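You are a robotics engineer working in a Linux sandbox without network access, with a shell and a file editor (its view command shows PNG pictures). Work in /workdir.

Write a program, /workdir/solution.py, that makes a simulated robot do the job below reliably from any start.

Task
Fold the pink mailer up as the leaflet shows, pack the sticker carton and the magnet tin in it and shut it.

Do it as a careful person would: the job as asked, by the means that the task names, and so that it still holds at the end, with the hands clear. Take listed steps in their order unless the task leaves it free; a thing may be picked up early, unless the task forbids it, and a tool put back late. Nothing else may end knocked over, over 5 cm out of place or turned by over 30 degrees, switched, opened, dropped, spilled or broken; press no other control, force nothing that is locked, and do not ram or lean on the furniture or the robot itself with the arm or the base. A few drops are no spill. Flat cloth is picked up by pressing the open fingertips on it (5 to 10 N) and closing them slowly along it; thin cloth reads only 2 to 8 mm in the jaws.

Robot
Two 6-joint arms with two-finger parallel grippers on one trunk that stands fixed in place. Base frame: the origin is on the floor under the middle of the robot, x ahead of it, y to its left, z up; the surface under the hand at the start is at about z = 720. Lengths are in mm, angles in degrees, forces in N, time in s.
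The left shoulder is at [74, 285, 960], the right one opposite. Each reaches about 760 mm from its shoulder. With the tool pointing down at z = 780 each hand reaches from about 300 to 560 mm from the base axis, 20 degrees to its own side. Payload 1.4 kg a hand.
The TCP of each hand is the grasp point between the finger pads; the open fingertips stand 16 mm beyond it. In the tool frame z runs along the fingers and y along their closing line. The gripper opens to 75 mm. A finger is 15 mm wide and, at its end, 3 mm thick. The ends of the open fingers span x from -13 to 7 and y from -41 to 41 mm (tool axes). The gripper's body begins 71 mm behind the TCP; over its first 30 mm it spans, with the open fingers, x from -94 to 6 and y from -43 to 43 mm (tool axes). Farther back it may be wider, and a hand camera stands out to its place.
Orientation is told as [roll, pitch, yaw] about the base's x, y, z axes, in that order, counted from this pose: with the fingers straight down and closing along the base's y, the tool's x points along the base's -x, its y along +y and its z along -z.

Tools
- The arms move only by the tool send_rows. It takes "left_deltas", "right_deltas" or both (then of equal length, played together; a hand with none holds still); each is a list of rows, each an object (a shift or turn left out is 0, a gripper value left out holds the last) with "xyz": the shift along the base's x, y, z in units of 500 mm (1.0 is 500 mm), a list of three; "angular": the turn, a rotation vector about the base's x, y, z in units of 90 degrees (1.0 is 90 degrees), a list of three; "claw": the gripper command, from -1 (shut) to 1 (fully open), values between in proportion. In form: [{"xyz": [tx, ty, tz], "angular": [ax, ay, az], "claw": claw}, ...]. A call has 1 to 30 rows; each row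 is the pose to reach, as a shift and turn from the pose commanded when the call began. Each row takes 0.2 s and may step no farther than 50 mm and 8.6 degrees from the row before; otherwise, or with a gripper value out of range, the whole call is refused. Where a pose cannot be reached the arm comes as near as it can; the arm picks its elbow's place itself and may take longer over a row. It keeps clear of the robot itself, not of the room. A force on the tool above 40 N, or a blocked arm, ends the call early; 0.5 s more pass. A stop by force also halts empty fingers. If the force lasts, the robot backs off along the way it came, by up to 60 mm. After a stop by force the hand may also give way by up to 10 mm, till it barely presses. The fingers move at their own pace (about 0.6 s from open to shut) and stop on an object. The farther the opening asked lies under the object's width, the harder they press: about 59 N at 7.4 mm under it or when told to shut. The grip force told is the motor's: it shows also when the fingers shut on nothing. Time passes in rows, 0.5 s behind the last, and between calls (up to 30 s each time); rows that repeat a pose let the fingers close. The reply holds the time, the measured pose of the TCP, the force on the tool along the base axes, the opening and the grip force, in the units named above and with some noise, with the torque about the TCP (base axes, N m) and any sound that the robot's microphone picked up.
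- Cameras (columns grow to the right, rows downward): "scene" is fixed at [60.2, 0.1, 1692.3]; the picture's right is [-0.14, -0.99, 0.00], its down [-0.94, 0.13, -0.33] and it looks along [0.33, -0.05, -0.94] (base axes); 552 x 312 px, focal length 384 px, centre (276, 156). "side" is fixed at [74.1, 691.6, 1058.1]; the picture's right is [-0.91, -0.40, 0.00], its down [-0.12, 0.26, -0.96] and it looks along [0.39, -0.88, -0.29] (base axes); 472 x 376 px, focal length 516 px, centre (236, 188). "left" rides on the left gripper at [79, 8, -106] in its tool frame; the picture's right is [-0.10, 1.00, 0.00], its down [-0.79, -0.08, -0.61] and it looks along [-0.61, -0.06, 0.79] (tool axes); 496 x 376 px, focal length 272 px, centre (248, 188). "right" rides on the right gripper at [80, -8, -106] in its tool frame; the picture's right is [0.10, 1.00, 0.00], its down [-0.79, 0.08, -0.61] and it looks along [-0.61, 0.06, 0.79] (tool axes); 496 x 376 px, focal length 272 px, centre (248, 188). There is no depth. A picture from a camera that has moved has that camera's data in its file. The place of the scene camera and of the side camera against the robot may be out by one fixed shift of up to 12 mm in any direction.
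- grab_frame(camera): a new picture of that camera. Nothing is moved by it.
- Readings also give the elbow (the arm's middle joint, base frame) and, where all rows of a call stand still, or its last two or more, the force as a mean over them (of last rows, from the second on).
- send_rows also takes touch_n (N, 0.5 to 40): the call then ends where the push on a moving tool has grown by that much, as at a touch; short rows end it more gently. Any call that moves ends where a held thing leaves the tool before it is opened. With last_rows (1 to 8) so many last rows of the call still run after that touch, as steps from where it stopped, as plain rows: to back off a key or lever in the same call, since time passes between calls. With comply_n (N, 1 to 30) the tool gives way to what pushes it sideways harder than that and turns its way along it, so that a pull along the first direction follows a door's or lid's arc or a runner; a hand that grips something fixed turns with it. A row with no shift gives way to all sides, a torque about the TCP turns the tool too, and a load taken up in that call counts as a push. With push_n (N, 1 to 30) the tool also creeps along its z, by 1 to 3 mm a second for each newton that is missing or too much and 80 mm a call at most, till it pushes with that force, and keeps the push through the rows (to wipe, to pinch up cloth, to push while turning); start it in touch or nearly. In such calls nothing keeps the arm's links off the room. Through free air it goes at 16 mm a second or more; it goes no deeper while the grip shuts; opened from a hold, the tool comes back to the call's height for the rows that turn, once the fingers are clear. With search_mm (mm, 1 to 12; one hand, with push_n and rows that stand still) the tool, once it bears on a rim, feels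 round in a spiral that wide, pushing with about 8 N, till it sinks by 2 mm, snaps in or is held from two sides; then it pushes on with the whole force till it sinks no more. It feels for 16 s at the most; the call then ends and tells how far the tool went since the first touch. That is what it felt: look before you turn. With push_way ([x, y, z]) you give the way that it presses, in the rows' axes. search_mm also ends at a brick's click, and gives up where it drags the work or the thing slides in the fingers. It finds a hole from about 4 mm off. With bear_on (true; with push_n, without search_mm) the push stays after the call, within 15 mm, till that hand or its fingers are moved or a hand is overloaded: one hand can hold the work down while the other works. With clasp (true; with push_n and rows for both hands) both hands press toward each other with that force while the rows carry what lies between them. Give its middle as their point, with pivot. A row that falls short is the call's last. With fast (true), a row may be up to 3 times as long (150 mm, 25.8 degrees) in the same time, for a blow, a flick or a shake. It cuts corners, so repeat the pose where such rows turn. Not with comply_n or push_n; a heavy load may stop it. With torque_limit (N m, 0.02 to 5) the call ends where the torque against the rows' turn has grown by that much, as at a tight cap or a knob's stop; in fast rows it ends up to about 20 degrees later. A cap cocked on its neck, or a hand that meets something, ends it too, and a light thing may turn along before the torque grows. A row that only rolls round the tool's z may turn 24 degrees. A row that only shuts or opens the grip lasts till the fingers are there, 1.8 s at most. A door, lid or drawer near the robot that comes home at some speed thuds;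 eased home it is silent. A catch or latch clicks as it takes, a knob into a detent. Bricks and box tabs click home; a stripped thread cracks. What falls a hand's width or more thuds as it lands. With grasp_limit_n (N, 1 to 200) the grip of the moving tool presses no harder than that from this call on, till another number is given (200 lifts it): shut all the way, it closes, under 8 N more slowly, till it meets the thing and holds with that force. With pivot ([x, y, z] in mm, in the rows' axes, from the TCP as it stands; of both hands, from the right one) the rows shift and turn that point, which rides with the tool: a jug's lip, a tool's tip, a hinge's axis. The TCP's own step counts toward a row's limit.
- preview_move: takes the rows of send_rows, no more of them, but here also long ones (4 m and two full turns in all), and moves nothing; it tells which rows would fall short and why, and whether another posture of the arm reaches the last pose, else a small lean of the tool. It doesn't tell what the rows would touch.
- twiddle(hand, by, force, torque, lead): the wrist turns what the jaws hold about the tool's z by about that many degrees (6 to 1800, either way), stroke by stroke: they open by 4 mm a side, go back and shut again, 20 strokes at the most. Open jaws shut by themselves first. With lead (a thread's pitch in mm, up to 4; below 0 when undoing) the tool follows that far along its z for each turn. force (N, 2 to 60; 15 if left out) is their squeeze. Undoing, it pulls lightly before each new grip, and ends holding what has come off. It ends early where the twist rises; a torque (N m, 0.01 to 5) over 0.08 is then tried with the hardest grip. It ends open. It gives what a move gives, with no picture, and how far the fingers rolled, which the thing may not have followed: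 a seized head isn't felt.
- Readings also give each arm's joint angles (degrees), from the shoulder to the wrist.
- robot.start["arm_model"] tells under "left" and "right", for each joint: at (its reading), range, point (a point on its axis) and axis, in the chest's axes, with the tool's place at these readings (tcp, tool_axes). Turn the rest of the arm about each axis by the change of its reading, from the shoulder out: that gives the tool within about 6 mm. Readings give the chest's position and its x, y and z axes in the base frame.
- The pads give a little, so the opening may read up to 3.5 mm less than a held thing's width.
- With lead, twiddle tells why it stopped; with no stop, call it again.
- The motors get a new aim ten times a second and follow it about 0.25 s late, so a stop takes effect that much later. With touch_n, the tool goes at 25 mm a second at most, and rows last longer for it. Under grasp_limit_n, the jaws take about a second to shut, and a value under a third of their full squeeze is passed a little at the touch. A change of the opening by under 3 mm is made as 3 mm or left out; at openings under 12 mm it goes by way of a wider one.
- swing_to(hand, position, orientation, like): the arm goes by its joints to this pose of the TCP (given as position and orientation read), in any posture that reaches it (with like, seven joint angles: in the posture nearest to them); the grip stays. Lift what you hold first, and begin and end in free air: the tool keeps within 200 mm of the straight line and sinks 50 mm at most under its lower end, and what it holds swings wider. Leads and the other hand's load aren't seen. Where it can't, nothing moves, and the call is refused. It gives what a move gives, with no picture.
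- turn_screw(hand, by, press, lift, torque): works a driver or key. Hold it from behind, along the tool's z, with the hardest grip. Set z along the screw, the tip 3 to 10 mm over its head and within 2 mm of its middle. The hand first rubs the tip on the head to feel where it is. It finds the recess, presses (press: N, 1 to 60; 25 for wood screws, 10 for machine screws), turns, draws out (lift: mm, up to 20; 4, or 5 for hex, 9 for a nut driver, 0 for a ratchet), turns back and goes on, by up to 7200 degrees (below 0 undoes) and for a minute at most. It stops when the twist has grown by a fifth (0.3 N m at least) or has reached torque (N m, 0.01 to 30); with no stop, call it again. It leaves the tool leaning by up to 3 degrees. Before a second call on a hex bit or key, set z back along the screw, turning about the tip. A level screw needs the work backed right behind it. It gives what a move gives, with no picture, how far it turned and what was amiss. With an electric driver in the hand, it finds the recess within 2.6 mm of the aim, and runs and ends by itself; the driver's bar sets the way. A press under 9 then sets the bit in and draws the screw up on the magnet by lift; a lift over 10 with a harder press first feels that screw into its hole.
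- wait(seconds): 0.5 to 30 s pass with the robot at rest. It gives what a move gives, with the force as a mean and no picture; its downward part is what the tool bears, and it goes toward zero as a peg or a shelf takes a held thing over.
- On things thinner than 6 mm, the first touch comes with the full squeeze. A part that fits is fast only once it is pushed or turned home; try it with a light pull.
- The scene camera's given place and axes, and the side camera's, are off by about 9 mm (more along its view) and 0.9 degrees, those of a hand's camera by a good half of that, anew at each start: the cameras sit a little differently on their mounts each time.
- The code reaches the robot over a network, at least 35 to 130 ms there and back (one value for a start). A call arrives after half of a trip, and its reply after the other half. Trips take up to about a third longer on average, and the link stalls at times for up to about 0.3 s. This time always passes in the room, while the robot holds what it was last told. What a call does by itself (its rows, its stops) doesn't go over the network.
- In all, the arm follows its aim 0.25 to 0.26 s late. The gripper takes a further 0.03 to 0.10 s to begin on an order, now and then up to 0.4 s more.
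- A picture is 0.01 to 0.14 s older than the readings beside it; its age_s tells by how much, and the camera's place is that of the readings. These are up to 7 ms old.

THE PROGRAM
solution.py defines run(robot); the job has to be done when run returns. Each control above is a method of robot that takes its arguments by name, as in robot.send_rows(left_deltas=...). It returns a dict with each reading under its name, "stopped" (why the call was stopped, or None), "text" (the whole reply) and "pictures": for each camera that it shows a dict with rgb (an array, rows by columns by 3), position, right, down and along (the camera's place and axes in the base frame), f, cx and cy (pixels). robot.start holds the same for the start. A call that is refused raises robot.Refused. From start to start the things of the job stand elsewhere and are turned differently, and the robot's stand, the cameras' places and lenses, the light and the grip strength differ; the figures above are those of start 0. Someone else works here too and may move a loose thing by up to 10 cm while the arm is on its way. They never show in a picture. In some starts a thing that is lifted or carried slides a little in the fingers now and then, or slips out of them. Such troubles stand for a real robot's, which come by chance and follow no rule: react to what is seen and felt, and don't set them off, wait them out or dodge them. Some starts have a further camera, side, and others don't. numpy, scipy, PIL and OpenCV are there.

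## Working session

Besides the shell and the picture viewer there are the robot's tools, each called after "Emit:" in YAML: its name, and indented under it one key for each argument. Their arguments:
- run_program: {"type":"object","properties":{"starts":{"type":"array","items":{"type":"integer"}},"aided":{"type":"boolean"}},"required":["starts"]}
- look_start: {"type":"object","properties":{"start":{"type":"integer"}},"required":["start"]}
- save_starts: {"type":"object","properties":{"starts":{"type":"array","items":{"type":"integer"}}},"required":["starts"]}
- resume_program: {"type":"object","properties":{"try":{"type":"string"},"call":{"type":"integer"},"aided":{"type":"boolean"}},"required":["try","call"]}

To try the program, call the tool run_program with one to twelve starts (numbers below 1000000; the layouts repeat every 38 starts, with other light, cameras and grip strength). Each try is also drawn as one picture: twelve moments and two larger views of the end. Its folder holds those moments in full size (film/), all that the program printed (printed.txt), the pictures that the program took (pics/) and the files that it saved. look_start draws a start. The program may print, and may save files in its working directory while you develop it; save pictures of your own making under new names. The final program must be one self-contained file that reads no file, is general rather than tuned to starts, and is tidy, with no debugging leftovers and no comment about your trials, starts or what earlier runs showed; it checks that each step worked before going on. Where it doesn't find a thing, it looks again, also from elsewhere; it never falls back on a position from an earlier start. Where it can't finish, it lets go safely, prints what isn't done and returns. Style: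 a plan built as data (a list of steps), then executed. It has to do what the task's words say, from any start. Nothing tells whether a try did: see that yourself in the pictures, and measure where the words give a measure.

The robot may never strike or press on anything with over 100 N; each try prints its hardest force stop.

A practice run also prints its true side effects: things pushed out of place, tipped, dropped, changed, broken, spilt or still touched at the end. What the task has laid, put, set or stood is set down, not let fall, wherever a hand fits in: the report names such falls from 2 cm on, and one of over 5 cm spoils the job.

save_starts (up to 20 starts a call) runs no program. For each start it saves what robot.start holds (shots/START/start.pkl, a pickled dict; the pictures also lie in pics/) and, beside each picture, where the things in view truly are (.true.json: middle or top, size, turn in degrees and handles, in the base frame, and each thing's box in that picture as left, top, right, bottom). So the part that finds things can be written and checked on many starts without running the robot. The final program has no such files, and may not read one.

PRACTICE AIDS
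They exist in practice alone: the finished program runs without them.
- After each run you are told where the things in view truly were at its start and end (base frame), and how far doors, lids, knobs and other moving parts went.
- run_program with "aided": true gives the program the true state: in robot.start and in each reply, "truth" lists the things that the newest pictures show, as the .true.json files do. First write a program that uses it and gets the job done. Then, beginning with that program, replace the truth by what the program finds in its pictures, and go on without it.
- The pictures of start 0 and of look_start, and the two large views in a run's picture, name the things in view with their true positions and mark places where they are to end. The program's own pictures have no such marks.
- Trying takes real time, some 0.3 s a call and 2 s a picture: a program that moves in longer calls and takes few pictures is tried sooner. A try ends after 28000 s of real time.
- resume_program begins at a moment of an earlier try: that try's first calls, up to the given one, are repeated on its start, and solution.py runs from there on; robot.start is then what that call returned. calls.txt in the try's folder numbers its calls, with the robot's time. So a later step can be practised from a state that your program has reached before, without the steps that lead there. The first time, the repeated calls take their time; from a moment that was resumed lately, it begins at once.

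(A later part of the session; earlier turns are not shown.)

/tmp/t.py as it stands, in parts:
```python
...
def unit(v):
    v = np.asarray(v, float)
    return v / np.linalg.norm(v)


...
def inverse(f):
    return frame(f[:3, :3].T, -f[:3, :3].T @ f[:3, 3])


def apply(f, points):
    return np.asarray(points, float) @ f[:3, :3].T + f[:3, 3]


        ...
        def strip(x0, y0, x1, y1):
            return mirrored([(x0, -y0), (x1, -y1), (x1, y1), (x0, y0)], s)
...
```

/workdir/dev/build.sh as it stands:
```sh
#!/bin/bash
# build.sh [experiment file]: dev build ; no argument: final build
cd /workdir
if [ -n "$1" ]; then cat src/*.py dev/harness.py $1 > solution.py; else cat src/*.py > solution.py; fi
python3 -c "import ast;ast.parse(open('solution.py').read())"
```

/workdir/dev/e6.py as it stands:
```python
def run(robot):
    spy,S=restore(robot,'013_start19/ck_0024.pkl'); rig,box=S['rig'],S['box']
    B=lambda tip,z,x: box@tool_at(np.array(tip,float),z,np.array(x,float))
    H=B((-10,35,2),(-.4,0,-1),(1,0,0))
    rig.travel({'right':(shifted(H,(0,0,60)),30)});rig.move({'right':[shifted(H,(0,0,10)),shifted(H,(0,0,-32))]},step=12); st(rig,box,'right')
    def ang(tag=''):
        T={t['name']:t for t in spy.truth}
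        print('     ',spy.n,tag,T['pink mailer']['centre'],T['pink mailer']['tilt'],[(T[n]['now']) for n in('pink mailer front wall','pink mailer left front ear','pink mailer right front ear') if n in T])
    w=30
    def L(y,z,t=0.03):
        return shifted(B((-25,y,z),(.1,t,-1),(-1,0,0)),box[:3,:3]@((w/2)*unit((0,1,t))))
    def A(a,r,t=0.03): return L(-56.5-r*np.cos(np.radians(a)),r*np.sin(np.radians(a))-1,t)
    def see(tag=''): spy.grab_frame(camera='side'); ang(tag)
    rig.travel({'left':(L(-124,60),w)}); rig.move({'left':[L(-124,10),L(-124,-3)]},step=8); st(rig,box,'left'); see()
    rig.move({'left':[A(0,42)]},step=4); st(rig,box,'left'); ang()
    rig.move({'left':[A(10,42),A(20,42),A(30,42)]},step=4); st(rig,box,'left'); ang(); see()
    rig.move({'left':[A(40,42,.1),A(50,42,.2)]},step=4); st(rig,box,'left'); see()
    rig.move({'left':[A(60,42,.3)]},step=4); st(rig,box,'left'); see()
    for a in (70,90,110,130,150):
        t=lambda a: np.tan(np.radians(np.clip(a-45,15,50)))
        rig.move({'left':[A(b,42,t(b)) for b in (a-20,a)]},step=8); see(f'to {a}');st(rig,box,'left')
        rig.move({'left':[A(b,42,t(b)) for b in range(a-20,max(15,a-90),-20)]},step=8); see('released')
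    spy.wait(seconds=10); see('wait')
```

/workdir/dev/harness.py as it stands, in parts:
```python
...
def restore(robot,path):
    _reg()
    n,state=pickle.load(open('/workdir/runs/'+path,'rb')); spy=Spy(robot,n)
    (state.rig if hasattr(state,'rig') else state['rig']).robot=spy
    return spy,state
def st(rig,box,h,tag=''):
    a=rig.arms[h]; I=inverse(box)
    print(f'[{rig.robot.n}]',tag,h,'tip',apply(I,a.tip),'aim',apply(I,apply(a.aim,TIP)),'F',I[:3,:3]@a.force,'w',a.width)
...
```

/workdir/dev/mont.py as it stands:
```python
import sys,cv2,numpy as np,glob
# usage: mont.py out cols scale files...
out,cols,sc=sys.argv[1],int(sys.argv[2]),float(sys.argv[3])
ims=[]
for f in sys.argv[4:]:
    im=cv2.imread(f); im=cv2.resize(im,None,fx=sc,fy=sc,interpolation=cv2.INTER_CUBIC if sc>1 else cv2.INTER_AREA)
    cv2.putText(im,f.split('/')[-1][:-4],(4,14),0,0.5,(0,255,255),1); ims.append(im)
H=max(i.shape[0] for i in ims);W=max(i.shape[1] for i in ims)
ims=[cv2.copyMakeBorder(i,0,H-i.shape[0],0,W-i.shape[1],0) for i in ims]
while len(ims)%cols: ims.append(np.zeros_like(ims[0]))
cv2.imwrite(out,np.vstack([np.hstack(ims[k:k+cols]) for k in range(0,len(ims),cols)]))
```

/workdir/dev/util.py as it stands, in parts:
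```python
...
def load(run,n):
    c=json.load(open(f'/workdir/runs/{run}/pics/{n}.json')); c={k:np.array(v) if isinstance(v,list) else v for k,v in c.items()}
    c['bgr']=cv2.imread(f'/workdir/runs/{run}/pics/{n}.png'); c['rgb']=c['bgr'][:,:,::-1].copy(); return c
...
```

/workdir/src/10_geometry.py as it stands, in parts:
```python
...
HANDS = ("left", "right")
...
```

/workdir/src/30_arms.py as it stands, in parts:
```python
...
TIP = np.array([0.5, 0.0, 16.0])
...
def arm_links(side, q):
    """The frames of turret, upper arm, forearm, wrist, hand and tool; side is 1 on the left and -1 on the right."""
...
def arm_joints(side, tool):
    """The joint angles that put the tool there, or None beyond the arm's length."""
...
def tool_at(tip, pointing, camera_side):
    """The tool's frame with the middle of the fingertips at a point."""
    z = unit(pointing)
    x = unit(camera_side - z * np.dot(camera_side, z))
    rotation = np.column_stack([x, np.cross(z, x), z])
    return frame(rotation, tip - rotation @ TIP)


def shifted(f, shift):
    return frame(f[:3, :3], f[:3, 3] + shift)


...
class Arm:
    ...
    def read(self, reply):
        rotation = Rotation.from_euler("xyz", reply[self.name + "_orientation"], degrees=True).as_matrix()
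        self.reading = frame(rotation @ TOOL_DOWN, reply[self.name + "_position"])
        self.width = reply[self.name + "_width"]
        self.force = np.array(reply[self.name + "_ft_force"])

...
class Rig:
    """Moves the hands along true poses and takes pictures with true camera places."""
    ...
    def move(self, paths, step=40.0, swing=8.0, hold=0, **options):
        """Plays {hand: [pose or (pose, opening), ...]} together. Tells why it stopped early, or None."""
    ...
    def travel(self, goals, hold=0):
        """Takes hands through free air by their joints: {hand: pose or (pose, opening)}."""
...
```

Emit:
resume_program:
  try: "013_start19"
  call: 24
  aided: true

```text
start 19: the program crashed; ended at 48 s after 7 calls; force stops 0; side effects: order box is still touched; picture: runs/015_start19/film.png
truly, at the start (base frame, mm): pink mailer middle [436.0, -38.0, 721.0], turned -84.0 degrees; sticker carton middle [576.0, 327.0, 728.0], turned -65.0 degrees; pink mailer inside top [440.0, -37.0, 723.0], turned -84.0 degrees; magnet tin middle [585.0, -243.0, 728.0], turned -157.0 degrees; pink mailer left front ear middle [339.0, 67.0, 721.0], turned to -0.0 degrees (shut 90.0, open 0.0); pink mailer left inner wall middle [415.0, 149.0, 721.0], turned to 0.0 degrees (shut 90.0, open 0.0); pink mailer left wall top middle [418.0, 117.0, 721.0], turned to 0.0 degrees (shut 90.0, open 0.0); pink mailer left outer wall middle [422.0, 85.0, 721.0], turned to -0.0 degrees (shut 90.0, open 0.0); pink mailer front wall middle [351.0, -47.0, 721.0], turned to -0.0 degrees (shut 90.0, open 0.0); pink mailer left back ear middle [507.0, 86.0, 721.0], turned to 0.0 degrees (shut 90.0, open 0.0); pink mailer back wall middle [521.0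, -28.0, 721.0], turned to -0.0 degrees (shut 90.0, open 0.0); pink mailer left lid wing middle [594.0, 85.0, 721.0], turned to 0.0 degrees (shut 90.0, open 0.0); pink mailer right front ear middle [365.0, -161.0, 721.0], turned to 0.0 degrees (shut 90.0, open 0.0); pink mailer right outer wall middle [450.0, -160.0, 721.0], turned to -0.0 degrees (shut 90.0, open 0.0); pink mailer right inner wall middle [457.0, -225.0, 721.0], turned to 0.0 degrees (shut 90.0, open 0.0); pink mailer lid middle [605.0, -19.0, 721.0], turned to 0.0 degrees (shut 90.0, open 0.0)
truly, at the end (base frame, mm): pink mailer middle [437.0, -37.0, 721.0], turned -84.0 degrees; sticker carton middle [576.0, 327.0, 728.0], turned -65.0 degrees; pink mailer inside top [441.0, -37.0, 723.0], turned -84.0 degrees; magnet tin middle [585.0, -243.0, 728.0], turned -157.0 degrees; pink mailer back wall middle [522.0, -28.0, 722.0], turned to 0.0 degrees (shut 90.0, open 0.0); pink mailer left back ear middle [508.0, 86.0, 722.0], turned to 0.0 degrees (shut 90.0, open 0.0); pink mailer front wall middle [351.0, -46.0, 722.0], turned to 0.0 degrees (shut 90.0, open 0.0); pink mailer left outer wall middle [423.0, 85.0, 722.0], turned to 0.0 degrees (shut 90.0, open 0.0); pink mailer left front ear middle [340.0, 68.0, 722.0], turned to 0.0 degrees (shut 90.0, open 0.0); pink mailer right back ear middle [533.0, -142.0, 722.0], turned to 0.0 degrees (shut 90.0, open 0.0); pink mailer left wall top middle [420.0, 118.0, 722.0], turned to -0.0 degrees (shut 90.0, open 0.0); pink mailer right outer wall middle [450.0, -159.0, 722.0], turned to 0.0 degrees (shut 90.0, open 0.0); pink mailer lid middle [606.0, -18.0, 722.0], turned to -0.0 degrees (shut 90.0, open 0.0); pink mailer left inner wall middle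 [416.0, 150.0, 722.0], turned to -0.0 degrees (shut 90.0, open 0.0); pink mailer right wall top middle [454.0, -192.0, 722.0], turned to -0.0 degrees (shut 90.0, open 0.0); pink mailer left lid wing middle [596.0, 85.0, 722.0], turned to 0.0 degrees (shut 90.0, open 0.0)
truly, parts that move: pink mailer left front ear turns from 90 (shut) to 0 (open) degrees: -0 at the start, -0 to -0 on the way, 0 at the end; pink mailer left inner wall turns from 90 (shut) to 0 (open) degrees: 0 at the start, 0 to 0 on the way, -0 at the end; pink mailer left wall top turns from 90 (shut) to 0 (open) degrees: 0 at the start, 0 to 0 on the way, -0 at the end; pink mailer left outer wall turns from 90 (shut) to 0 (open) degrees: -0 at the start, -0 to -0 on the way, 0 at the end; pink mailer front wall turns from 90 (shut) to 0 (open) degrees: -0 at the start, -0 to -0 on the way, 0 at the end; pink mailer left back ear turns from 90 (shut) to 0 (open) degrees: 0 at the start, 0 to 0 on the way, 0 at the end; pink mailer back wall turns from 90 (shut) to 0 (open) degrees: -0 at the start, -0 to -0 on the way, 0 at the end; pink mailer left lid wing turns from 90 (shut) to 0 (open) degrees: 0 at the start, 0 to 0 on the way, 0 at the end
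[26]  right tip [-11.6  37.2   2.6] aim [-10.  35. -30.] F [ 1.  -1.5  9.9] w 29.6
   [27] ['left hand out of reach, approached as far as the arm can: row 11 (row 11: the arm would meet the other arm; short by 33.0 mm and 5.0 degrees)', 'the left forearm leant on something, up to 10 N']
   [28] ['left hand out of reach, approached as far as the arm can: row 1 (row 1: the arm would meet the other arm; short by 7.0 mm and 1.0 degrees)']
[28]  left tip [-126.4  -43.   104.5] aim [-126.4  -43.   104.5] F [-2.5 -0.6  0.5] w 29.6
      29  [437.0, -37.0, 721.0] 0 [0.0, 0.0]
   [30] ['left hand out of reach, approached as far as the arm can: row 1 (row 1: the arm would meet the other arm; short by 4.0 mm and 1.0 degrees)']
Traceback (most recent call last):
  File "solution.py", line 684, in run
    rig.move({'left':[A(0,42)]},step=4); st(rig,box,'left'); ang()
    ~~~~~~~~^^^^^^^^^^^^^^^^^^^^^^^^^^^
  File "solution.py", line 474, in move
    stopped = self.send({name: rows[name][first:first + 30] for name in paths}, options)
  File "solution.py", line 512, in send
    reply = self.take(self.robot.send_rows(**deltas, **options))
                      ~~~~~~~~~~~~~~~~~~~~^^^^^^^^^^^^^^^^^^^^^
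  File "solution.py", line 635, in call
    r=f(**k); s.n+=1
Refused: row 1 steps farther than a row can; nothing moved
```

```bash
cd /workdir && sed -i 's/H=B((-10,35,2),(-.4,0,-1),(1,0,0))/H=B((-15,85,2),(-.7,0.1,-1),(0,-1,0))/; s/(shifted(H,(0,0,60)),30)/(shifted(H,(0,0,60)),0)/' dev/e6.py && dev/build.sh dev/e6.py
```

```text
(no output)
```

Emit:
resume_program:
  try: "013_start19"
  call: 24
  aided: true

```text
start 19: the program ran to its end; ended at 76 s after 34 calls; force stops 0; side effects: order box back is still touched; picture: runs/016_start19/film.png
truly, at the start (base frame, mm): pink mailer middle [436.0, -38.0, 721.0], turned -84.0 degrees; sticker carton middle [576.0, 327.0, 728.0], turned -65.0 degrees; pink mailer inside top [440.0, -37.0, 723.0], turned -84.0 degrees; magnet tin middle [585.0, -243.0, 728.0], turned -157.0 degrees; pink mailer left front ear middle [339.0, 67.0, 721.0], turned to -0.0 degrees (shut 90.0, open 0.0); pink mailer left inner wall middle [415.0, 149.0, 721.0], turned to 0.0 degrees (shut 90.0, open 0.0); pink mailer left wall top middle [418.0, 117.0, 721.0], turned to 0.0 degrees (shut 90.0, open 0.0); pink mailer left outer wall middle [422.0, 85.0, 721.0], turned to -0.0 degrees (shut 90.0, open 0.0); pink mailer front wall middle [351.0, -47.0, 721.0], turned to -0.0 degrees (shut 90.0, open 0.0); pink mailer left back ear middle [507.0, 86.0, 721.0], turned to 0.0 degrees (shut 90.0, open 0.0); pink mailer back wall middle [521.0, -28.0, 721.0], turned to -0.0 degrees (shut 90.0, open 0.0); pink mailer left lid wing middle [594.0, 85.0, 721.0], turned to 0.0 degrees (shut 90.0, open 0.0); pink mailer right front ear middle [365.0, -161.0, 721.0], turned to 0.0 degrees (shut 90.0, open 0.0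); pink mailer right outer wall middle [450.0, -160.0, 721.0], turned to -0.0 degrees (shut 90.0, open 0.0); pink mailer right inner wall middle [457.0, -225.0, 721.0], turned to 0.0 degrees (shut 90.0, open 0.0); pink mailer lid middle [605.0, -19.0, 721.0], turned to 0.0 degrees (shut 90.0, open 0.0)
truly, at the end (base frame, mm): pink mailer middle [440.0, -32.0, 722.0], turned -83.0 degrees; sticker carton middle [576.0, 327.0, 728.0], turned -65.0 degrees; pink mailer inside top [444.0, -32.0, 723.0], turned -83.0 degrees; magnet tin middle [585.0, -243.0, 728.0], turned -157.0 degrees; pink mailer back wall middle [526.0, -22.0, 721.0], turned to 0.0 degrees (shut 90.0, open 0.0); pink mailer front wall middle [355.0, -42.0, 722.0], turned to -0.0 degrees (shut 90.0, open 0.0); pink mailer lid middle [609.0, -13.0, 721.0], turned to 0.0 degrees (shut 90.0, open 0.0); pink mailer left front ear middle [343.0, 72.0, 722.0], turned to 0.0 degrees (shut 90.0, open 0.0); pink mailer left back ear middle [511.0, 92.0, 722.0], turned to 0.0 degrees (shut 90.0, open 0.0); pink mailer right back ear middle [537.0, -137.0, 722.0], turned to 0.0 degrees (shut 90.0, open 0.0); pink mailer left lid wing middle [598.0, 90.0, 722.0], turned to 0.0 degrees (shut 90.0, open 0.0); pink mailer left outer wall middle [426.0, 90.0, 722.0], turned to 0.0 degrees (shut 90.0, open 0.0); pink mailer right lid wing middle [622.0, -116.0, 722.0], turned to 0.0 degrees (shut 90.0, open 0.0); pink mailer right front ear middle [369.0, -156.0, 722.0], turned to 0.0 degrees (shut 90.0, open 0.0); pink mailer right outer wall middle [454.0, -154.0, 722.0], turned to 0.0 degrees (shut 90.0, open 0.0); pink mailer left wall top middle [422.0, 123.0, 722.0], turned to -0.0 degrees (shut 90.0, open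 0.0)
truly, parts that move: pink mailer left front ear turns from 90 (shut) to 0 (open) degrees: -0 at the start, -0 to -0 on the way, 0 at the end; pink mailer left inner wall turns from 90 (shut) to 0 (open) degrees: 0 at the start, 0 to 0 on the way, 0 at the end; pink mailer left wall top turns from 90 (shut) to 0 (open) degrees: 0 at the start, 0 to 0 on the way, -0 at the end; pink mailer left outer wall turns from 90 (shut) to 0 (open) degrees: -0 at the start, -0 to -0 on the way, 0 at the end; pink mailer front wall turns from 90 (shut) to 0 (open) degrees: -0 at the start, -0 to -0 on the way, -0 at the end; pink mailer left back ear turns from 90 (shut) to 0 (open) degrees: 0 at the start, 0 to 0 on the way, 0 at the end; pink mailer back wall turns from 90 (shut) to 0 (open) degrees: -0 at the start, -0 to -0 on the way, 0 at the end; pink mailer left lid wing turns from 90 (shut) to 0 (open) degrees: 0 at the start, 0 to 0 on the way, 0 at the end
n: row 1 (row 1: the arm would meet the other arm; short by 6.0 mm and 6.0 degrees)']
      38 to 70 [440.0, -32.0, 722.0] 0 [-0.0, 0.0, 0.0]
[38]  left tip [-26.4 -73.5  28.7] aim [-26.4 -73.5  28.7] F [ 0.2 -0.2  0.7] w 30.3
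   [39] ['left hand out of reach, approached as far as the arm can: row 1 (row 1: the arm would meet the other arm; short by 6.0 mm and 6.0 degrees)']
      40 released [440.0, -32.0, 722.0] 0 [-0.0, 0.0, 0.0]
   [41] ['left hand out of reach, approached as far as the arm can: row 1 (row 1: the arm would meet the other arm; short by 6.0 mm and 5.0 degrees)']
      42 to 90 [440.0, -32.0, 722.0] 0 [-0.0, 0.0, 0.0]
[42]  left tip [-26.4 -73.5  28.7] aim [-26.4 -73.5  28.7] F [0.2 0.5 0.3] w 30.3
   [43] ['left hand out of reach, approached as far as the arm can: row 1 (row 1: the arm would meet the other arm; short by 6.0 mm and 5.0 degrees)']
      44 released [440.0, -32.0, 722.0] 0 [-0.0, 0.0, 0.0]
   [45] ['left hand out of reach, approached as far as the arm can: row 1 (row 1: the arm would meet the other arm; short by 5.0 mm and 7.0 degrees)']
      46 to 110 [440.0, -32.0, 722.0] 0 [-0.0, 0.0, 0.0]
[46]  left tip [-26.3 -73.5  28.7] aim [-26.3 -73.5  28.7] F [ 0.7  0.6 -0. ] w 30.3
   [47] ['left hand out of reach, approached as far as the arm can: row 1 (row 1: the arm would meet the other arm; short by 5.0 mm and 7.0 degrees)']
      48 released [440.0, -32.0, 722.0] 0 [-0.0, 0.0, 0.0]
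   [49] ['left hand out of reach, approached as far as the arm can: row 1 (row 1: the arm would meet the other arm; short by 5.0 mm and 7.0 degrees)']
      50 to 130 [440.0, -32.0, 722.0] 0 [-0.0, 0.0, 0.0]
[50]  left tip [-26.3 -73.5  28.8] aim [-26.3 -73.5  28.8] F [-0.1  0.1 -0.2] w 30.3
   [51] ['left hand out of reach, approached as far as the arm can: row 1 (row 1: the arm would meet the other arm; short by 5.0 mm and 7.0 degrees)']
      52 released [440.0, -32.0, 722.0] 0 [-0.0, 0.0, 0.0]
   [53] ['left hand out of reach, approached as far as the arm can: row 1 (row 1: the arm would meet the other arm; short by 8.0 mm and 7.0 degrees)']
      54 to 150 [440.0, -32.0, 722.0] 0 [-0.0, 0.0, 0.0]
[54]  left tip [-26.2 -73.5  28.8] aim [-26.2 -73.5  28.8] F [ 0.4 -0.1 -0.6] w 30.3
   [55] ['left hand out of reach, approached as far as the arm can: row 1 (row 1: the arm would meet the other arm; short by 7.0 mm and 7.0 degrees)']
      56 released [440.0, -32.0, 722.0] 0 [-0.0, 0.0, 0.0]
      58 wait [440.0, -32.0, 722.0] 0 [-0.0, 0.0, 0.0]
```

```bash
cd /workdir && head -16 runs/016_start19/printed.txt | cut -c1-220; python3 dev/mont.py v/m.png 3 0.9 runs/016_start19/pics/029_side.png runs/016_start19/pics/032_side.png runs/016_start19/pics/038_side.png
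```

```text
[26]  right tip [-20.9  89.9   1.5] aim [-15.  85. -30.] F [ 2.  -2.7  6.5] w 0.0
   [27] ['left hand out of reach, approached as far as the arm can: row 13 (row 13: the arm would meet the other arm; short by 24.0 mm and 4.0 degrees)']
   [28] ['left hand out of reach, approached as far as the arm can: row 2 (row 2: the arm would meet the other arm; short by 3.0 mm and 0.0 degrees)']
[28]  left tip [-39.1 -95.2  58.3] aim [-39.1 -95.2  58.3] F [-1.5 -1.2 -0.3] w 30.3
      29  [440.0, -32.0, 722.0] 0 [-0.0, 0.0]
[30]  left tip [-25.6 -86.8   2.1] aim [-25.  -83.5  -0.6] F [-2.8 -2.4  2.8] w 30.3
      30  [440.0, -32.0, 722.0] 0 [-0.0, 0.0, 0.0]
[31]  left tip [-27.4 -82.   13.6] aim [-25.  -77.9  20.4] F [-0.2 -1.3 -1.1] w 30.3
      31  [440.0, -32.0, 722.0] 0 [-0.0, 0.0, 0.0]
      32  [440.0, -32.0, 722.0] 0 [-0.0, 0.0, 0.0]
[33]  left tip [-26.5 -73.5  28.4] aim [-25.  -68.8  34.1] F [-3.5 -1.3  0.6] w 30.3
      34  [440.0, -32.0, 722.0] 0 [-0.0, 0.0, 0.0]
   [35] ['left hand out of reach, approached as far as the arm can: row 1 (row 1: the arm would meet the other arm; short by 3.0 mm and 3.0 degrees)']
[35]  left tip [-26.5 -73.4  28.6] aim [-26.5 -73.4  28.6] F [0.5 0.3 0.2] w 30.3
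      36  [440.0, -32.0, 722.0] 0 [-0.0, 0.0, 0.0]
   [37] ['left hand out of reach, approached as far as the arm can: row 1 (row 1: the arm would meet the other arm; short by 6.0 mm and 6.0 degrees)'][ WARN:0@0.010] global loadsave.cpp:275 findDecoder imread_('runs/016_start19/pics/029_side.png'): can't open/read file: check file path/integrity
Traceback (most recent call last):
  File "/workdir/dev/mont.py", line 6, in <module>
    im=cv2.imread(f); im=cv2.resize(im,None,fx=sc,fy=sc,interpolation=cv2.INTER_CUBIC if sc>1 else cv2.INTER_AREA)
                         ~~~~~~~~~~^^^^^^^^^^^^^^^^^^^^^^^^^^^^^^^^^^^^^^^^^^^^^^^^^^^^^^^^^^^^^^^^^^^^^^^^^^^^^^^
cv2.error: OpenCV(4.12.0) /io/opencv/modules/imgproc/src/resize.cpp:4208: error: (-215:Assertion failed) !ssize.empty() in function 'resize'
```

View /workdir/v/m.png

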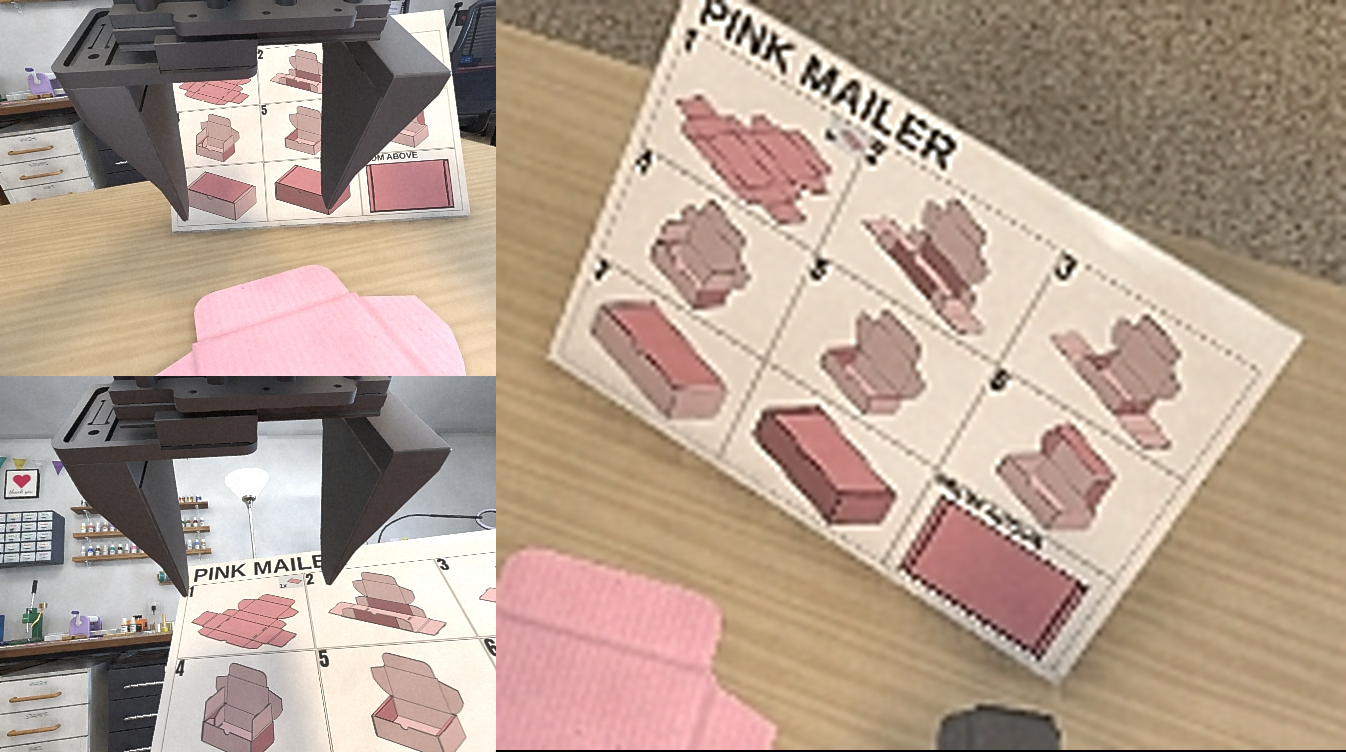

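```bash
cd /workdir && cat > dev/e6.py <<'EOF'
def run(robot):
    spy,S=restore(robot,'013_start19/ck_0024.pkl'); rig,box=S['rig'],S['box']
    B=lambda tip,z,x: box@tool_at(np.array(tip,float),z,np.array(x,float))
    H=B((55,-82,2),(-.15,0,-1),(0,-1,0))
    rig.travel({'right':(shifted(H,(0,0,60)),0)});rig.move({'right':[shifted(H,(0,0,10)),shifted(H,(0,0,-27))]},step=12); st(rig,box,'right')
    def ang(tag=''):
        T={t['name']:t for t in spy.truth}
        print('     ',spy.n,tag,T['pink mailer']['centre'],T['pink mailer']['tilt'],[(T[n]['now']) for n in('pink mailer front wall','pink mailer left front ear') if n in T])
    w=30
    def L(x,z,t=0.1):
        return shifted(B((x,-82,z),(t,0,-1),(0,-1,0)),box[:3,:3]@((w/2)*unit((1,0,t))))
    def A(a,r,t=0.1): return L(-89.9-r*np.cos(np.radians(a)),r*np.sin(np.radians(a))-1,t)
    def see(tag=''): spy.grab_frame(camera='side'); ang(tag)
    R=36
    rig.travel({'left':(L(-150,60),w)}); rig.move({'left':[L(-150,10),L(-150,-3)]},step=8); st(rig,box,'left'); see()
    rig.move({'left':[A(0,R)]},step=4); st(rig,box,'left'); ang()
    rig.move({'left':[A(10,R),A(20,R),A(30,R)]},step=4); st(rig,box,'left'); ang(); see()
    rig.move({'left':[A(40,R,.2),A(50,R,.3)]},step=4); st(rig,box,'left'); see()
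    rig.move({'left':[A(60,R,.4)]},step=4); st(rig,box,'left'); see()
    for a in (70,90,110,130,150):
        t=lambda a: np.tan(np.radians(np.clip(a-45,22,48)))
        rig.move({'left':[A(b,R,t(b)) for b in (a-20,a)]},step=8); see(f'to {a}');st(rig,box,'left')
        rig.move({'left':[A(b,R,t(b)) for b in range(a-20,max(15,a-90),-20)]},step=8); see('released')
    spy.wait(seconds=10); see('wait')
EOF
dev/build.sh dev/e6.py
```

```text
(no output)
```

Emit:
resume_program:
  try: "013_start19"
  call: 24
  aided: true

```text
start 19: the program ran to its end; ended at 86 s after 34 calls; force stops 0; side effects: order box front is still touched; picture: runs/017_start19/film.png
truly, at the start (base frame, mm): pink mailer middle [436.0, -38.0, 721.0], turned -84.0 degrees; sticker carton middle [576.0, 327.0, 728.0], turned -65.0 degrees; pink mailer inside top [440.0, -37.0, 723.0], turned -84.0 degrees; magnet tin middle [585.0, -243.0, 728.0], turned -157.0 degrees; pink mailer left front ear middle [339.0, 67.0, 721.0], turned to -0.0 degrees (shut 90.0, open 0.0); pink mailer left inner wall middle [415.0, 149.0, 721.0], turned to 0.0 degrees (shut 90.0, open 0.0); pink mailer left wall top middle [418.0, 117.0, 721.0], turned to 0.0 degrees (shut 90.0, open 0.0); pink mailer left outer wall middle [422.0, 85.0, 721.0], turned to -0.0 degrees (shut 90.0, open 0.0); pink mailer front wall middle [351.0, -47.0, 721.0], turned to -0.0 degrees (shut 90.0, open 0.0); pink mailer left back ear middle [507.0, 86.0, 721.0], turned to 0.0 degrees (shut 90.0, open 0.0); pink mailer back wall middle [521.0, -28.0, 721.0], turned to -0.0 degrees (shut 90.0, open 0.0); pink mailer left lid wing middle [594.0, 85.0, 721.0], turned to 0.0 degrees (shut 90.0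, open 0.0); pink mailer right front ear middle [365.0, -161.0, 721.0], turned to 0.0 degrees (shut 90.0, open 0.0); pink mailer right outer wall middle [450.0, -160.0, 721.0], turned to -0.0 degrees (shut 90.0, open 0.0); pink mailer right inner wall middle [457.0, -225.0, 721.0], turned to 0.0 degrees (shut 90.0, open 0.0); pink mailer lid middle [605.0, -19.0, 721.0], turned to 0.0 degrees (shut 90.0, open 0.0)
truly, at the end (base frame, mm): pink mailer middle [436.0, -38.0, 722.0], turned -84.0 degrees; sticker carton middle [576.0, 327.0, 728.0], turned -65.0 degrees; magnet tin middle [585.0, -243.0, 728.0], turned -157.0 degrees; pink mailer left front ear middle [339.0, 67.0, 722.0], turned to 0.1 degrees (shut 90.0, open 0.0); pink mailer right front ear middle [365.0, -161.0, 722.0], turned to 0.0 degrees (shut 90.0, open 0.0); pink mailer front wall middle [351.0, -47.0, 721.0], turned to -0.0 degrees (shut 90.0, open 0.0); pink mailer left outer wall middle [422.0, 85.0, 722.0], turned to -0.0 degrees (shut 90.0, open 0.0); pink mailer right outer wall middle [450.0, -160.0, 722.0], turned to 0.0 degrees (shut 90.0, open 0.0); pink mailer left wall top middle [418.0, 117.0, 722.0], turned to -0.0 degrees (shut 90.0, open 0.0); pink mailer right wall top middle [453.0, -193.0, 722.0], turned to -0.0 degrees (shut 90.0, open 0.0); pink mailer left inner wall middle [415.0, 149.0, 722.0], turned to -0.0 degrees (shut 90.0, open 0.0); pink mailer right inner wall middle [457.0, -225.0, 722.0], turned to -0.0 degrees (shut 90.0, open 0.0); pink mailer left back ear middle [507.0, 86.0, 722.0], turned to -0.0 degrees (shut 90.0, open 0.0); pink mailer right back ear middle [533.0, -142.0, 722.0], turned to -0.0 degrees (shut 90.0, open 0.0); pink mailer back wall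 middle [521.0, -28.0, 722.0], turned to -0.0 degrees (shut 90.0, open 0.0); pink mailer right lid wing middle [618.0, -121.0, 721.0], turned to 0.0 degrees (shut 90.0, open 0.0)
truly, parts that move: pink mailer left front ear turns from 90 (shut) to 0 (open) degrees: -0 at the start, -0 to 1.4 on the way, 0.1 at the end; pink mailer left inner wall turns from 90 (shut) to 0 (open) degrees: 0 at the start, 0 to 0 on the way, -0 at the end; pink mailer left wall top turns from 90 (shut) to 0 (open) degrees: 0 at the start, 0 to 0 on the way, -0 at the end; pink mailer left outer wall turns from 90 (shut) to 0 (open) degrees: -0 at the start, -0 to -0 on the way, -0 at the end; pink mailer front wall turns from 90 (shut) to 0 (open) degrees: -0 at the start, -0 to -0 on the way, -0 at the end; pink mailer left back ear turns from 90 (shut) to 0 (open) degrees: 0 at the start, 0 to 0 on the way, -0 at the end; pink mailer back wall turns from 90 (shut) to 0 (open) degrees: -0 at the start, -0 to -0 on the way, -0 at the end; pink mailer left lid wing turns from 90 (shut) to 0 (open) degrees: 0 at the start, 0 to 0 on the way, 0 at the end
[26]  right tip [ 54.8 -81.8   0.1] aim [ 55. -82. -25.] F [ 3.  -4.3 13.9] w 0.0
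[28]  left tip [-134.7  -80.7    0.4] aim [-135.1  -82.    -1.5] F [-0.1 -1.   0.4] w 30.3
      29  [436.0, -38.0, 722.0] 0 [-0.0, 0.0]
[30]  left tip [-123.3  -83.9    0.4] aim [-111.   -82.     0.5] F [-4.3 -1.6  0.6] w 30.3
      30  [436.0, -38.0, 722.0] 0 [-0.0, 1.4]
[31]  left tip [-112.1  -82.3   14.7] aim [-106.2  -82.    18.5] F [ 1.1  1.4 -1.5] w 30.3
      31  [436.0, -38.0, 722.0] 0 [-0.0, 0.1]
      32  [436.0, -38.0, 722.0] 0 [-0.0, 0.1]
[33]  left tip [-98.2 -83.6  29.4] aim [-98.7 -82.   30.9] F [ 4.1  3.1 -2.8] w 30.3
      34  [436.0, -38.0, 722.0] 0 [-0.0, 0.1]
[35]  left tip [-94.  -83.   33.5] aim [-94.  -82.   35.7] F [ 1.7  2.2 -1.8] w 30.3
      36  [436.0, -38.0, 722.0] 0 [-0.0, 0.1]
      38 to 70 [436.0, -38.0, 722.0] 0 [-0.0, 0.1]
[38]  left tip [-89.3 -82.3  35.6] aim [-88.6 -82.   39.2] F [-0.2  0.2 -0.7] w 30.3
      40 released [436.0, -38.0, 722.0] 0 [-0.0, 0.1]
      42 to 90 [436.0, -38.0, 722.0] 0 [-0.0, 0.1]
[42]  left tip [-78.7 -80.8  47. ] aim [-79.3 -82.   45.6] F [0.1 1.4 1.3] w 30.3
      44 released [436.0, -38.0, 722.0] 0 [-0.0, 0.1]
      46 to 110 [436.0, -38.0, 722.0] 0 [-0.0, 0.1]
[46]  left tip [-67.6 -80.6  44. ] aim [-67.6 -82.   44. ] F [-0.  -0.4  1.1] w 30.3
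      48 released [436.0, -38.0, 722.0] 0 [-0.0, 0.1]
      50 to 130 [436.0, -38.0, 722.0] 0 [-0.0, 0.1]
[50]  left tip [-58.  -83.3  37.9] aim [-56.7 -82.   37.7] F [ 0.3 -0.8  0.7] w 30.3
      52 released [436.0, -38.0, 722.0] 0 [-0.0, 0.1]
      54 to 150 [436.0, -38.0, 722.0] 0 [-0.0, 0.1]
[54]  left tip [-49.5 -82.1  28. ] aim [-48.7 -82.   28.1] F [-0.8 -1.4  1.7] w 30.3
      56 released [436.0, -38.0, 722.0] 0 [-0.0, 0.1]
      58 wait [436.0, -38.0, 722.0] 0 [-0.0, 0.1]
```

```bash
cd /workdir && cat >> dev/harness.py <<'EOF'
def tr(spy):
    T={t['name'].replace('pink mailer','').strip():t for t in (spy.truth or [])}
    sh=lambda n:''.join(w[0] for w in n.split())
    return {sh(n):t['now'] for n,t in T.items() if 'now' in t}
KLOG=[]
_take=Rig.take
_send=Rig.send
def _send2(self,rows,options):
    r=_send(self,rows,options); rep=self.robot.last
    for h,a in self.arms.items(): KLOG.append((h,a.command.copy(),a.reading.copy(),np.array(rep[h+'_ft_force']),np.array(rep[h+'_torque']),np.array(rep[h+'_joint angles']),h in rows))
    return r
Rig.send=_send2
EOF
cat > dev/e7.py <<'EOF'
def run(robot):
    spy,S=restore(robot,'013_start19/ck_0024.pkl'); rig,box=S['rig'],S['box']
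    B=lambda tip,z,x: box@tool_at(np.array(tip,float),z,np.array(x,float))
    H=B((55,-82,2),(-.15,0,-1),(0,-1,0))
    rig.travel({'right':(shifted(H,(0,0,60)),0)});rig.move({'right':[shifted(H,(0,0,10)),shifted(H,(0,0,-34))]},step=12); st(rig,box,'right')
    w=30; a=rig.arms['left']; I=inverse(box)
    def L(x,z,t,s):
        T=B((x,-82,z),(t,s,-1),(0,-1,0)); y=T[:3,1]*np.sign(T[:3,1]@box[:3,0])
        return shifted(T,y*w/2)
    def s(tag):
        p=apply(I@a.pose,TIP*1+[0,0,0]); y=(I@a.pose)[:3,1]; y=y*np.sign(y[0]); p=p-y*w/2
        return f"{tag} ({p[0]:.1f},{p[2]:.1f}) F({(I[:3,:3]@a.force)[0]:.0f},{a.force[2]:.0f}) {tr(spy).get('lfe')}|"
    rig.travel({'left':(L(-150,60,0,0),w)}); spy.grab_frame(camera='side')
    for th,sw,press,pre in ((0,0,6,20),(6,0,6,20),(15,0,6,20),(30,0,6,20),(-6,0,6,20),(6,15,6,20),(6,-15,6,20),(6,0,12,30),(6,0,3,30)):
        t,sw_=np.tan(np.radians(th)),np.tan(np.radians(sw)); out=f'{th} {sw} {press} {pre}: '
        rig.move({'left':[L(-147,25,t,sw_),L(-147,6,t,sw_)]}); rig.move({'left':[L(-147,-press,t,sw_)]},step=5); out+=s('dn')
        rig.move({'left':[L(-142+pre,-press,t,sw_)]},step=5); out+=s('push')
        rig.move({'left':[L(-142+pre,5,t,sw_)]},step=4); out+=s('up')
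        rig.move({'left':[L(-141+pre,15,t,sw_)]},step=4); out+=s('up')
        rig.move({'left':[L(-135+pre,28,t,sw_)]},step=4); out+=s('up')
        rig.move({'left':[L(-160,28,t,sw_)]},step=15); out+=s('off')
        print(out, [t['centre'] for t in spy.truth if t['name']=='pink mailer'])
    pickle.dump(KLOG,open('klog.pkl','wb'))
EOF
dev/build.sh dev/e7.py
```

```text
(no output)
```

Emit:
resume_program:
  try: "013_start19"
  call: 24
  aided: true

```text
start 19: the program ran to its end; ended at 131 s after 67 calls; force stops 0; side effects: order box front is still touched; picture: runs/018_start19/film.png
truly, at the start (base frame, mm): pink mailer middle [436.0, -38.0, 721.0], turned -84.0 degrees; sticker carton middle [576.0, 327.0, 728.0], turned -65.0 degrees; pink mailer inside top [440.0, -37.0, 723.0], turned -84.0 degrees; magnet tin middle [585.0, -243.0, 728.0], turned -157.0 degrees; pink mailer left front ear middle [339.0, 67.0, 721.0], turned to -0.0 degrees (shut 90.0, open 0.0); pink mailer left inner wall middle [415.0, 149.0, 721.0], turned to 0.0 degrees (shut 90.0, open 0.0); pink mailer left wall top middle [418.0, 117.0, 721.0], turned to 0.0 degrees (shut 90.0, open 0.0); pink mailer left outer wall middle [422.0, 85.0, 721.0], turned to -0.0 degrees (shut 90.0, open 0.0); pink mailer front wall middle [351.0, -47.0, 721.0], turned to -0.0 degrees (shut 90.0, open 0.0); pink mailer left back ear middle [507.0, 86.0, 721.0], turned to 0.0 degrees (shut 90.0, open 0.0); pink mailer back wall middle [521.0, -28.0, 721.0], turned to -0.0 degrees (shut 90.0, open 0.0); pink mailer left lid wing middle [594.0, 85.0, 721.0], turned to 0.0 degrees (shut 90.0, open 0.0); pink mailer right front ear middle [365.0, -161.0, 721.0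], turned to 0.0 degrees (shut 90.0, open 0.0); pink mailer right outer wall middle [450.0, -160.0, 721.0], turned to -0.0 degrees (shut 90.0, open 0.0); pink mailer right inner wall middle [457.0, -225.0, 721.0], turned to 0.0 degrees (shut 90.0, open 0.0); pink mailer lid middle [605.0, -19.0, 721.0], turned to 0.0 degrees (shut 90.0, open 0.0)
truly, at the end (base frame, mm): pink mailer middle [436.0, -38.0, 722.0], turned -83.0 degrees; sticker carton middle [576.0, 327.0, 728.0], turned -65.0 degrees; pink mailer inside top [440.0, -37.0, 723.0], turned -83.0 degrees; magnet tin middle [585.0, -243.0, 728.0], turned -157.0 degrees; pink mailer left front ear middle [339.0, 67.0, 726.0], turned to 10.2 degrees (shut 90.0, open 0.0); pink mailer right front ear middle [365.0, -161.0, 722.0], turned to 0.0 degrees (shut 90.0, open 0.0); pink mailer front wall middle [351.0, -47.0, 721.0], turned to -0.0 degrees (shut 90.0, open 0.0); pink mailer left wall top middle [418.0, 117.0, 722.0], turned to -0.0 degrees (shut 90.0, open 0.0); pink mailer left outer wall middle [422.0, 85.0, 722.0], turned to -0.0 degrees (shut 90.0, open 0.0); pink mailer left inner wall middle [414.0, 149.0, 722.0], turned to -0.0 degrees (shut 90.0, open 0.0); pink mailer right outer wall middle [450.0, -160.0, 722.0], turned to 0.0 degrees (shut 90.0, open 0.0); pink mailer right wall top middle [453.0, -192.0, 722.0], turned to -0.0 degrees (shut 90.0, open 0.0); pink mailer right inner wall middle [457.0, -224.0, 722.0], turned to -0.0 degrees (shut 90.0, open 0.0); pink mailer right back ear middle [533.0, -142.0, 722.0], turned to -0.0 degrees (shut 90.0, open 0.0); pink mailer left back ear middle [507.0, 86.0, 722.0], turned to -0.0 degrees (shut 90.0, open 0.0); pink mailer back wall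 middle [521.0, -28.0, 722.0], turned to -0.0 degrees (shut 90.0, open 0.0)
truly, parts that move: pink mailer left front ear turns from 90 (shut) to 0 (open) degrees: -0 at the start, -0 to 30.8 on the way, 10.2 at the end; pink mailer left inner wall turns from 90 (shut) to 0 (open) degrees: 0 at the start, 0 to 0 on the way, -0 at the end; pink mailer left wall top turns from 90 (shut) to 0 (open) degrees: 0 at the start, 0 to 0 on the way, -0 at the end; pink mailer left outer wall turns from 90 (shut) to 0 (open) degrees: -0 at the start, -0 to -0 on the way, -0 at the end; pink mailer front wall turns from 90 (shut) to 0 (open) degrees: -0 at the start, -0 to -0 on the way, -0 at the end; pink mailer left back ear turns from 90 (shut) to 0 (open) degrees: 0 at the start, 0 to 0 on the way, -0 at the end; pink mailer back wall turns from 90 (shut) to 0 (open) degrees: -0 at the start, -0 to -0 on the way, -0 at the end; pink mailer left lid wing turns from 90 (shut) to 0 (open) degrees: 0 at the start, 0 to 0 on the way, 0 at the end
[26]  right tip [ 54.6 -81.5  -0.2] aim [ 55. -82. -32.] F [ 3.7 -4.6 17.7] w 0.0
0 0 6 20: dn (-146.8,-0.2) F(-1,4) -0.0|push (-134.8,1.7) F(-4,4) -0.0|up (-129.1,2.8) F(-0,-1) 0.0|up (-125.0,11.3) F(-1,-0) 0.0|up (-119.5,22.7) F(-1,-1) 0.0|off (-160.8,26.7) F(3,-2) 0.0| [[436.0, -38.0, 722.0]]
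6 0 6 20: dn (-146.0,-3.1) F(-0,3) 0.0|push (-138.2,-1.9) F(-4,4) -0.0|up (-138.0,-0.5) F(-1,-2) 0.5|up (-129.5,10.3) F(-0,-1) 0.2|up (-119.8,23.4) F(-0,-0) 0.2|off (-160.6,25.2) F(1,-1) 0.2| [[436.0, -38.0, 722.0]]
15 0 6 20: dn (-145.8,-3.1) F(-2,5) 0.2|push (-139.4,-2.8) F(-5,6) 0.2|up (-138.1,-1.5) F(-3,-1) 0.4|up (-137.4,7.0) F(-3,-1) 9.7|up (-121.0,23.7) F(1,-1) 3.1|off (-161.5,26.6) F(1,-2) 3.1| [[436.0, -38.0, 722.0]]
30 0 6 20: dn (-146.7,-2.5) F(-3,5) 3.1|push (-137.5,-2.2) F(-8,8) 2.4|up (-138.0,-0.7) F(-4,-1) 3.3|up (-137.0,5.7) F(-2,-2) 10.9|up (-132.2,17.1) F(-3,-1) 25.4|off (-160.3,26.4) F(1,-2) 7.4| [[436.0, -38.0, 722.0]]
-6 0 6 20: dn (-148.1,3.0) F(-1,3) -0.0|push (-138.7,5.1) F(-3,5) -0.0|up (-135.4,6.0) F(-0,1) 0.3|up (-127.9,13.0) F(2,-2) 5.6|up (-119.4,24.3) F(1,-1) 5.6|off (-161.7,26.9) F(2,-2) 5.6| [[436.0, -38.0, 722.0]]
6 15 6 20: dn (-146.2,-1.9) F(-2,5) 1.1|push (-142.4,-0.3) F(-4,6) -0.0|up (-138.2,1.5) F(-2,0) 2.2|up (-137.4,9.1) F(-2,-1) 10.5|up (-133.1,22.2) F(-3,-1) 25.6|off (-159.3,25.9) F(1,-1) 7.6| [[436.0, -38.0, 722.0]]
6 -15 6 20: dn (-147.1,-0.8) F(-1,4) 0.6|push (-138.5,0.5) F(-4,3) 1.1|up (-138.9,2.2) F(-4,-0) 2.0|up (-138.4,10.2) F(-3,-1) 10.5|up (-133.8,23.4) F(-4,1) 26.2|off (-165.4,25.4) F(-0,-0) 7.8| [[436.0, -38.0, 722.0]]
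6 0 12 30: dn (-145.9,-3.6) F(-0,6) 1.4|push (-143.3,-1.0) F(-9,8) -0.0|up (-137.6,0.9) F(-5,0) 2.0|up (-137.0,8.1) F(-3,-1) 9.8|up (-114.9,24.2) F(-0,1) 8.0|off (-161.3,25.0) F(1,-0) 8.0| [[436.0, -38.0, 722.0]]
6 0 3 30: dn (-148.4,-0.9) F(1,1) 4.5|push (-137.5,1.3) F(-8,4) 6.5|up (-137.3,2.3) F(-6,1) 7.0|up (-136.4,10.1) F(-1,-2) 15.3|up (-130.9,23.2) F(-5,0) 30.8|off (-161.1,24.6) F(0,0) 10.2| [[436.0, -38.0, 722.0]]
```

```bash
cd /workdir && cat > dev/kfit.py <<'EOF'
import pickle,sys,numpy as np
exec(open('src/10_geometry.py').read()); exec(open('src/20_vision.py').read()); exec(open('src/30_arms.py').read())
np.set_printoptions(suppress=True,precision=3,linewidth=200)
K=[]
for f in sys.argv[1:]: K+=pickle.load(open(f,'rb'))
def jac(side,q):
    T=arm_links(side,q)[-1]; J=np.zeros((6,6))
    for i in range(6):
        d=np.zeros(6); d[i]=1e-3; U=arm_links(side,q+d)[-1]
        J[:3,i]=(U[:3,3]-T[:3,3])/1e-3; J[3:,i]=Rotation.from_matrix(U[:3,:3]@T[:3,:3].T).as_rotvec()/1e-3
    return J
for hand in HANDS:
    side=1 if hand=='left' else -1
    D=[];T=[]
    for h,cmd,rd,F,M,ja,mv in K:
        if h!=hand: continue
        qc=arm_joints(side,cmd); q=arm_joints(side,rd); J=jac(side,q)
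        D.append(qc-q); T.append(-(J.T@np.r_[F,M*1000])*180/np.pi/1000)
    D=np.array(D);T=np.array(T)
    print(hand,len(D))
    for i in range(6):
        A=np.c_[D[:,i],np.ones(len(D))]; c=np.linalg.lstsq(A,T[:,i],rcond=None)[0]
        print(' j',i+1,'K Nm/rad %.1f'%(c[0]*180/np.pi),'bias %.2f'%c[1],'res %.3f'%np.std(A@c-T[:,i]),'dq range',D[:,i].min().round(2),D[:,i].max().round(2),'tau',T[:,i].min().round(2),T[:,i].max().round(2))
EOF
python3 dev/kfit.py runs/018_start19/klog.pkl
cat > dev/e8.py <<'EOF'
def run(robot):
    spy,S=restore(robot,'013_start19/ck_0024.pkl'); rig,box=S['rig'],S['box']
    B=lambda tip,z,x: box@tool_at(np.array(tip,float),z,np.array(x,float))
    H=B((70,-82,2),(-.3,0,-1),(0,-1,0))
    rig.travel({'right':(shifted(H,(0,0,60)),0)});rig.move({'right':[shifted(H,(0,0,10)),shifted(H,(0,0,-34))]},step=12); st(rig,box,'right')
    w=30; a=rig.arms['left']; I=inverse(box)
    def L(x,z,th,w=w):
        T=B((x,-82,z),(np.tan(np.radians(th)),0,-1),(0,-1,0)); y=T[:3,1]*np.sign(T[:3,1]@box[:3,0])
        return shifted(T,y*w/2),w
    def s(tag):
        p=apply(I@a.pose,TIP*1+[0,0,0]); y=(I@a.pose)[:3,1]; y=y*np.sign(y[0]); p=p-y*a.width/2
        return f"{tag} ({p[0]:.1f},{p[2]:.1f}) F({(I[:3,:3]@a.force)[0]:.1f},{a.force[2]:.1f}) {tr(spy).get('lfe')}|"
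    rig.travel({'left':L(-150,60,25)}); spy.grab_frame(camera='side')
    A=lambda a,r,th,w=w: L(-89.9-r*np.cos(np.radians(a)),r*np.sin(np.radians(a)),th,w)
    rig.move({'left':[L(-147,6,25),L(-147,-4,25)]},step=20)
    rig.move({'left':[L(-114,-4,25),L(-114,5,25),L(-112,18,25),L(-106,32,25)]},step=5); print(s('lift'))
    rig.move({'left':[L(-150,32,25),L(-152,10,40,0)]},step=15); print(s('off'))
    rig.move({'left':[L(-150,0,40,0),L(-130,2,40,0)]},step=10); print(s('under'))
    for b in (45,70,90,110,130,150,170,190):
        rig.move({'left':[A(c,38,42,0) for c in range(b-45 if b<80 else b-75,b+1,15)]},step=12); o=s(f'to {b}')
        rig.move({'left':[A(c,38,42,0) for c in range(b,max(0,b-125),-15)]},step=12); print(o,s('released'))
    for k in range(3): spy.wait(seconds=10); print(s('wait'))
    pickle.dump(KLOG,open('klog.pkl','wb'))
EOF
dev/build.sh dev/e8.py
```

```text
left 66
 j 1 K Nm/rad 52.5 bias 0.13 res 0.258 dq range -0.47 1.81 tau -0.71 2.45
 j 2 K Nm/rad 42.0 bias 0.18 res 0.337 dq range -0.91 2.03 tau -0.87 1.76
 j 3 K Nm/rad 38.2 bias -0.00 res 0.547 dq range -1.02 0.68 tau -1.63 1.34
 j 4 K Nm/rad 15.3 bias 0.11 res 0.404 dq range -5.07 0.76 tau -1.41 1.04
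 j 5 K Nm/rad 13.6 bias 0.08 res 0.108 dq range -3.6 0.46 tau -0.86 0.34
 j 6 K Nm/rad 8.8 bias -0.00 res 0.056 dq range -0.57 2.25 tau -0.16 0.38
right 66
 j 1 K Nm/rad 60.3 bias 0.24 res 0.219 dq range -0.1 0.56 tau -0.2 1.38
 j 2 K Nm/rad 70.7 bias 0.00 res 0.360 dq range 0.5 4.51 tau 0.12 5.86
 j 3 K Nm/rad 89.3 bias -0.27 res 0.231 dq range -0.31 1.16 tau -0.66 1.87
 j 4 K Nm/rad 6.2 bias -0.89 res 0.188 dq range -6.06 -0.57 tau -1.97 -0.7
 j 5 K Nm/rad 1.6 bias 0.23 res 0.096 dq range -0.32 1.22 tau 0.01 0.49
 j 6 K Nm/rad 0.3 bias 0.06 res 0.035 dq range 0.2 0.33 tau -0.0 0.15
```

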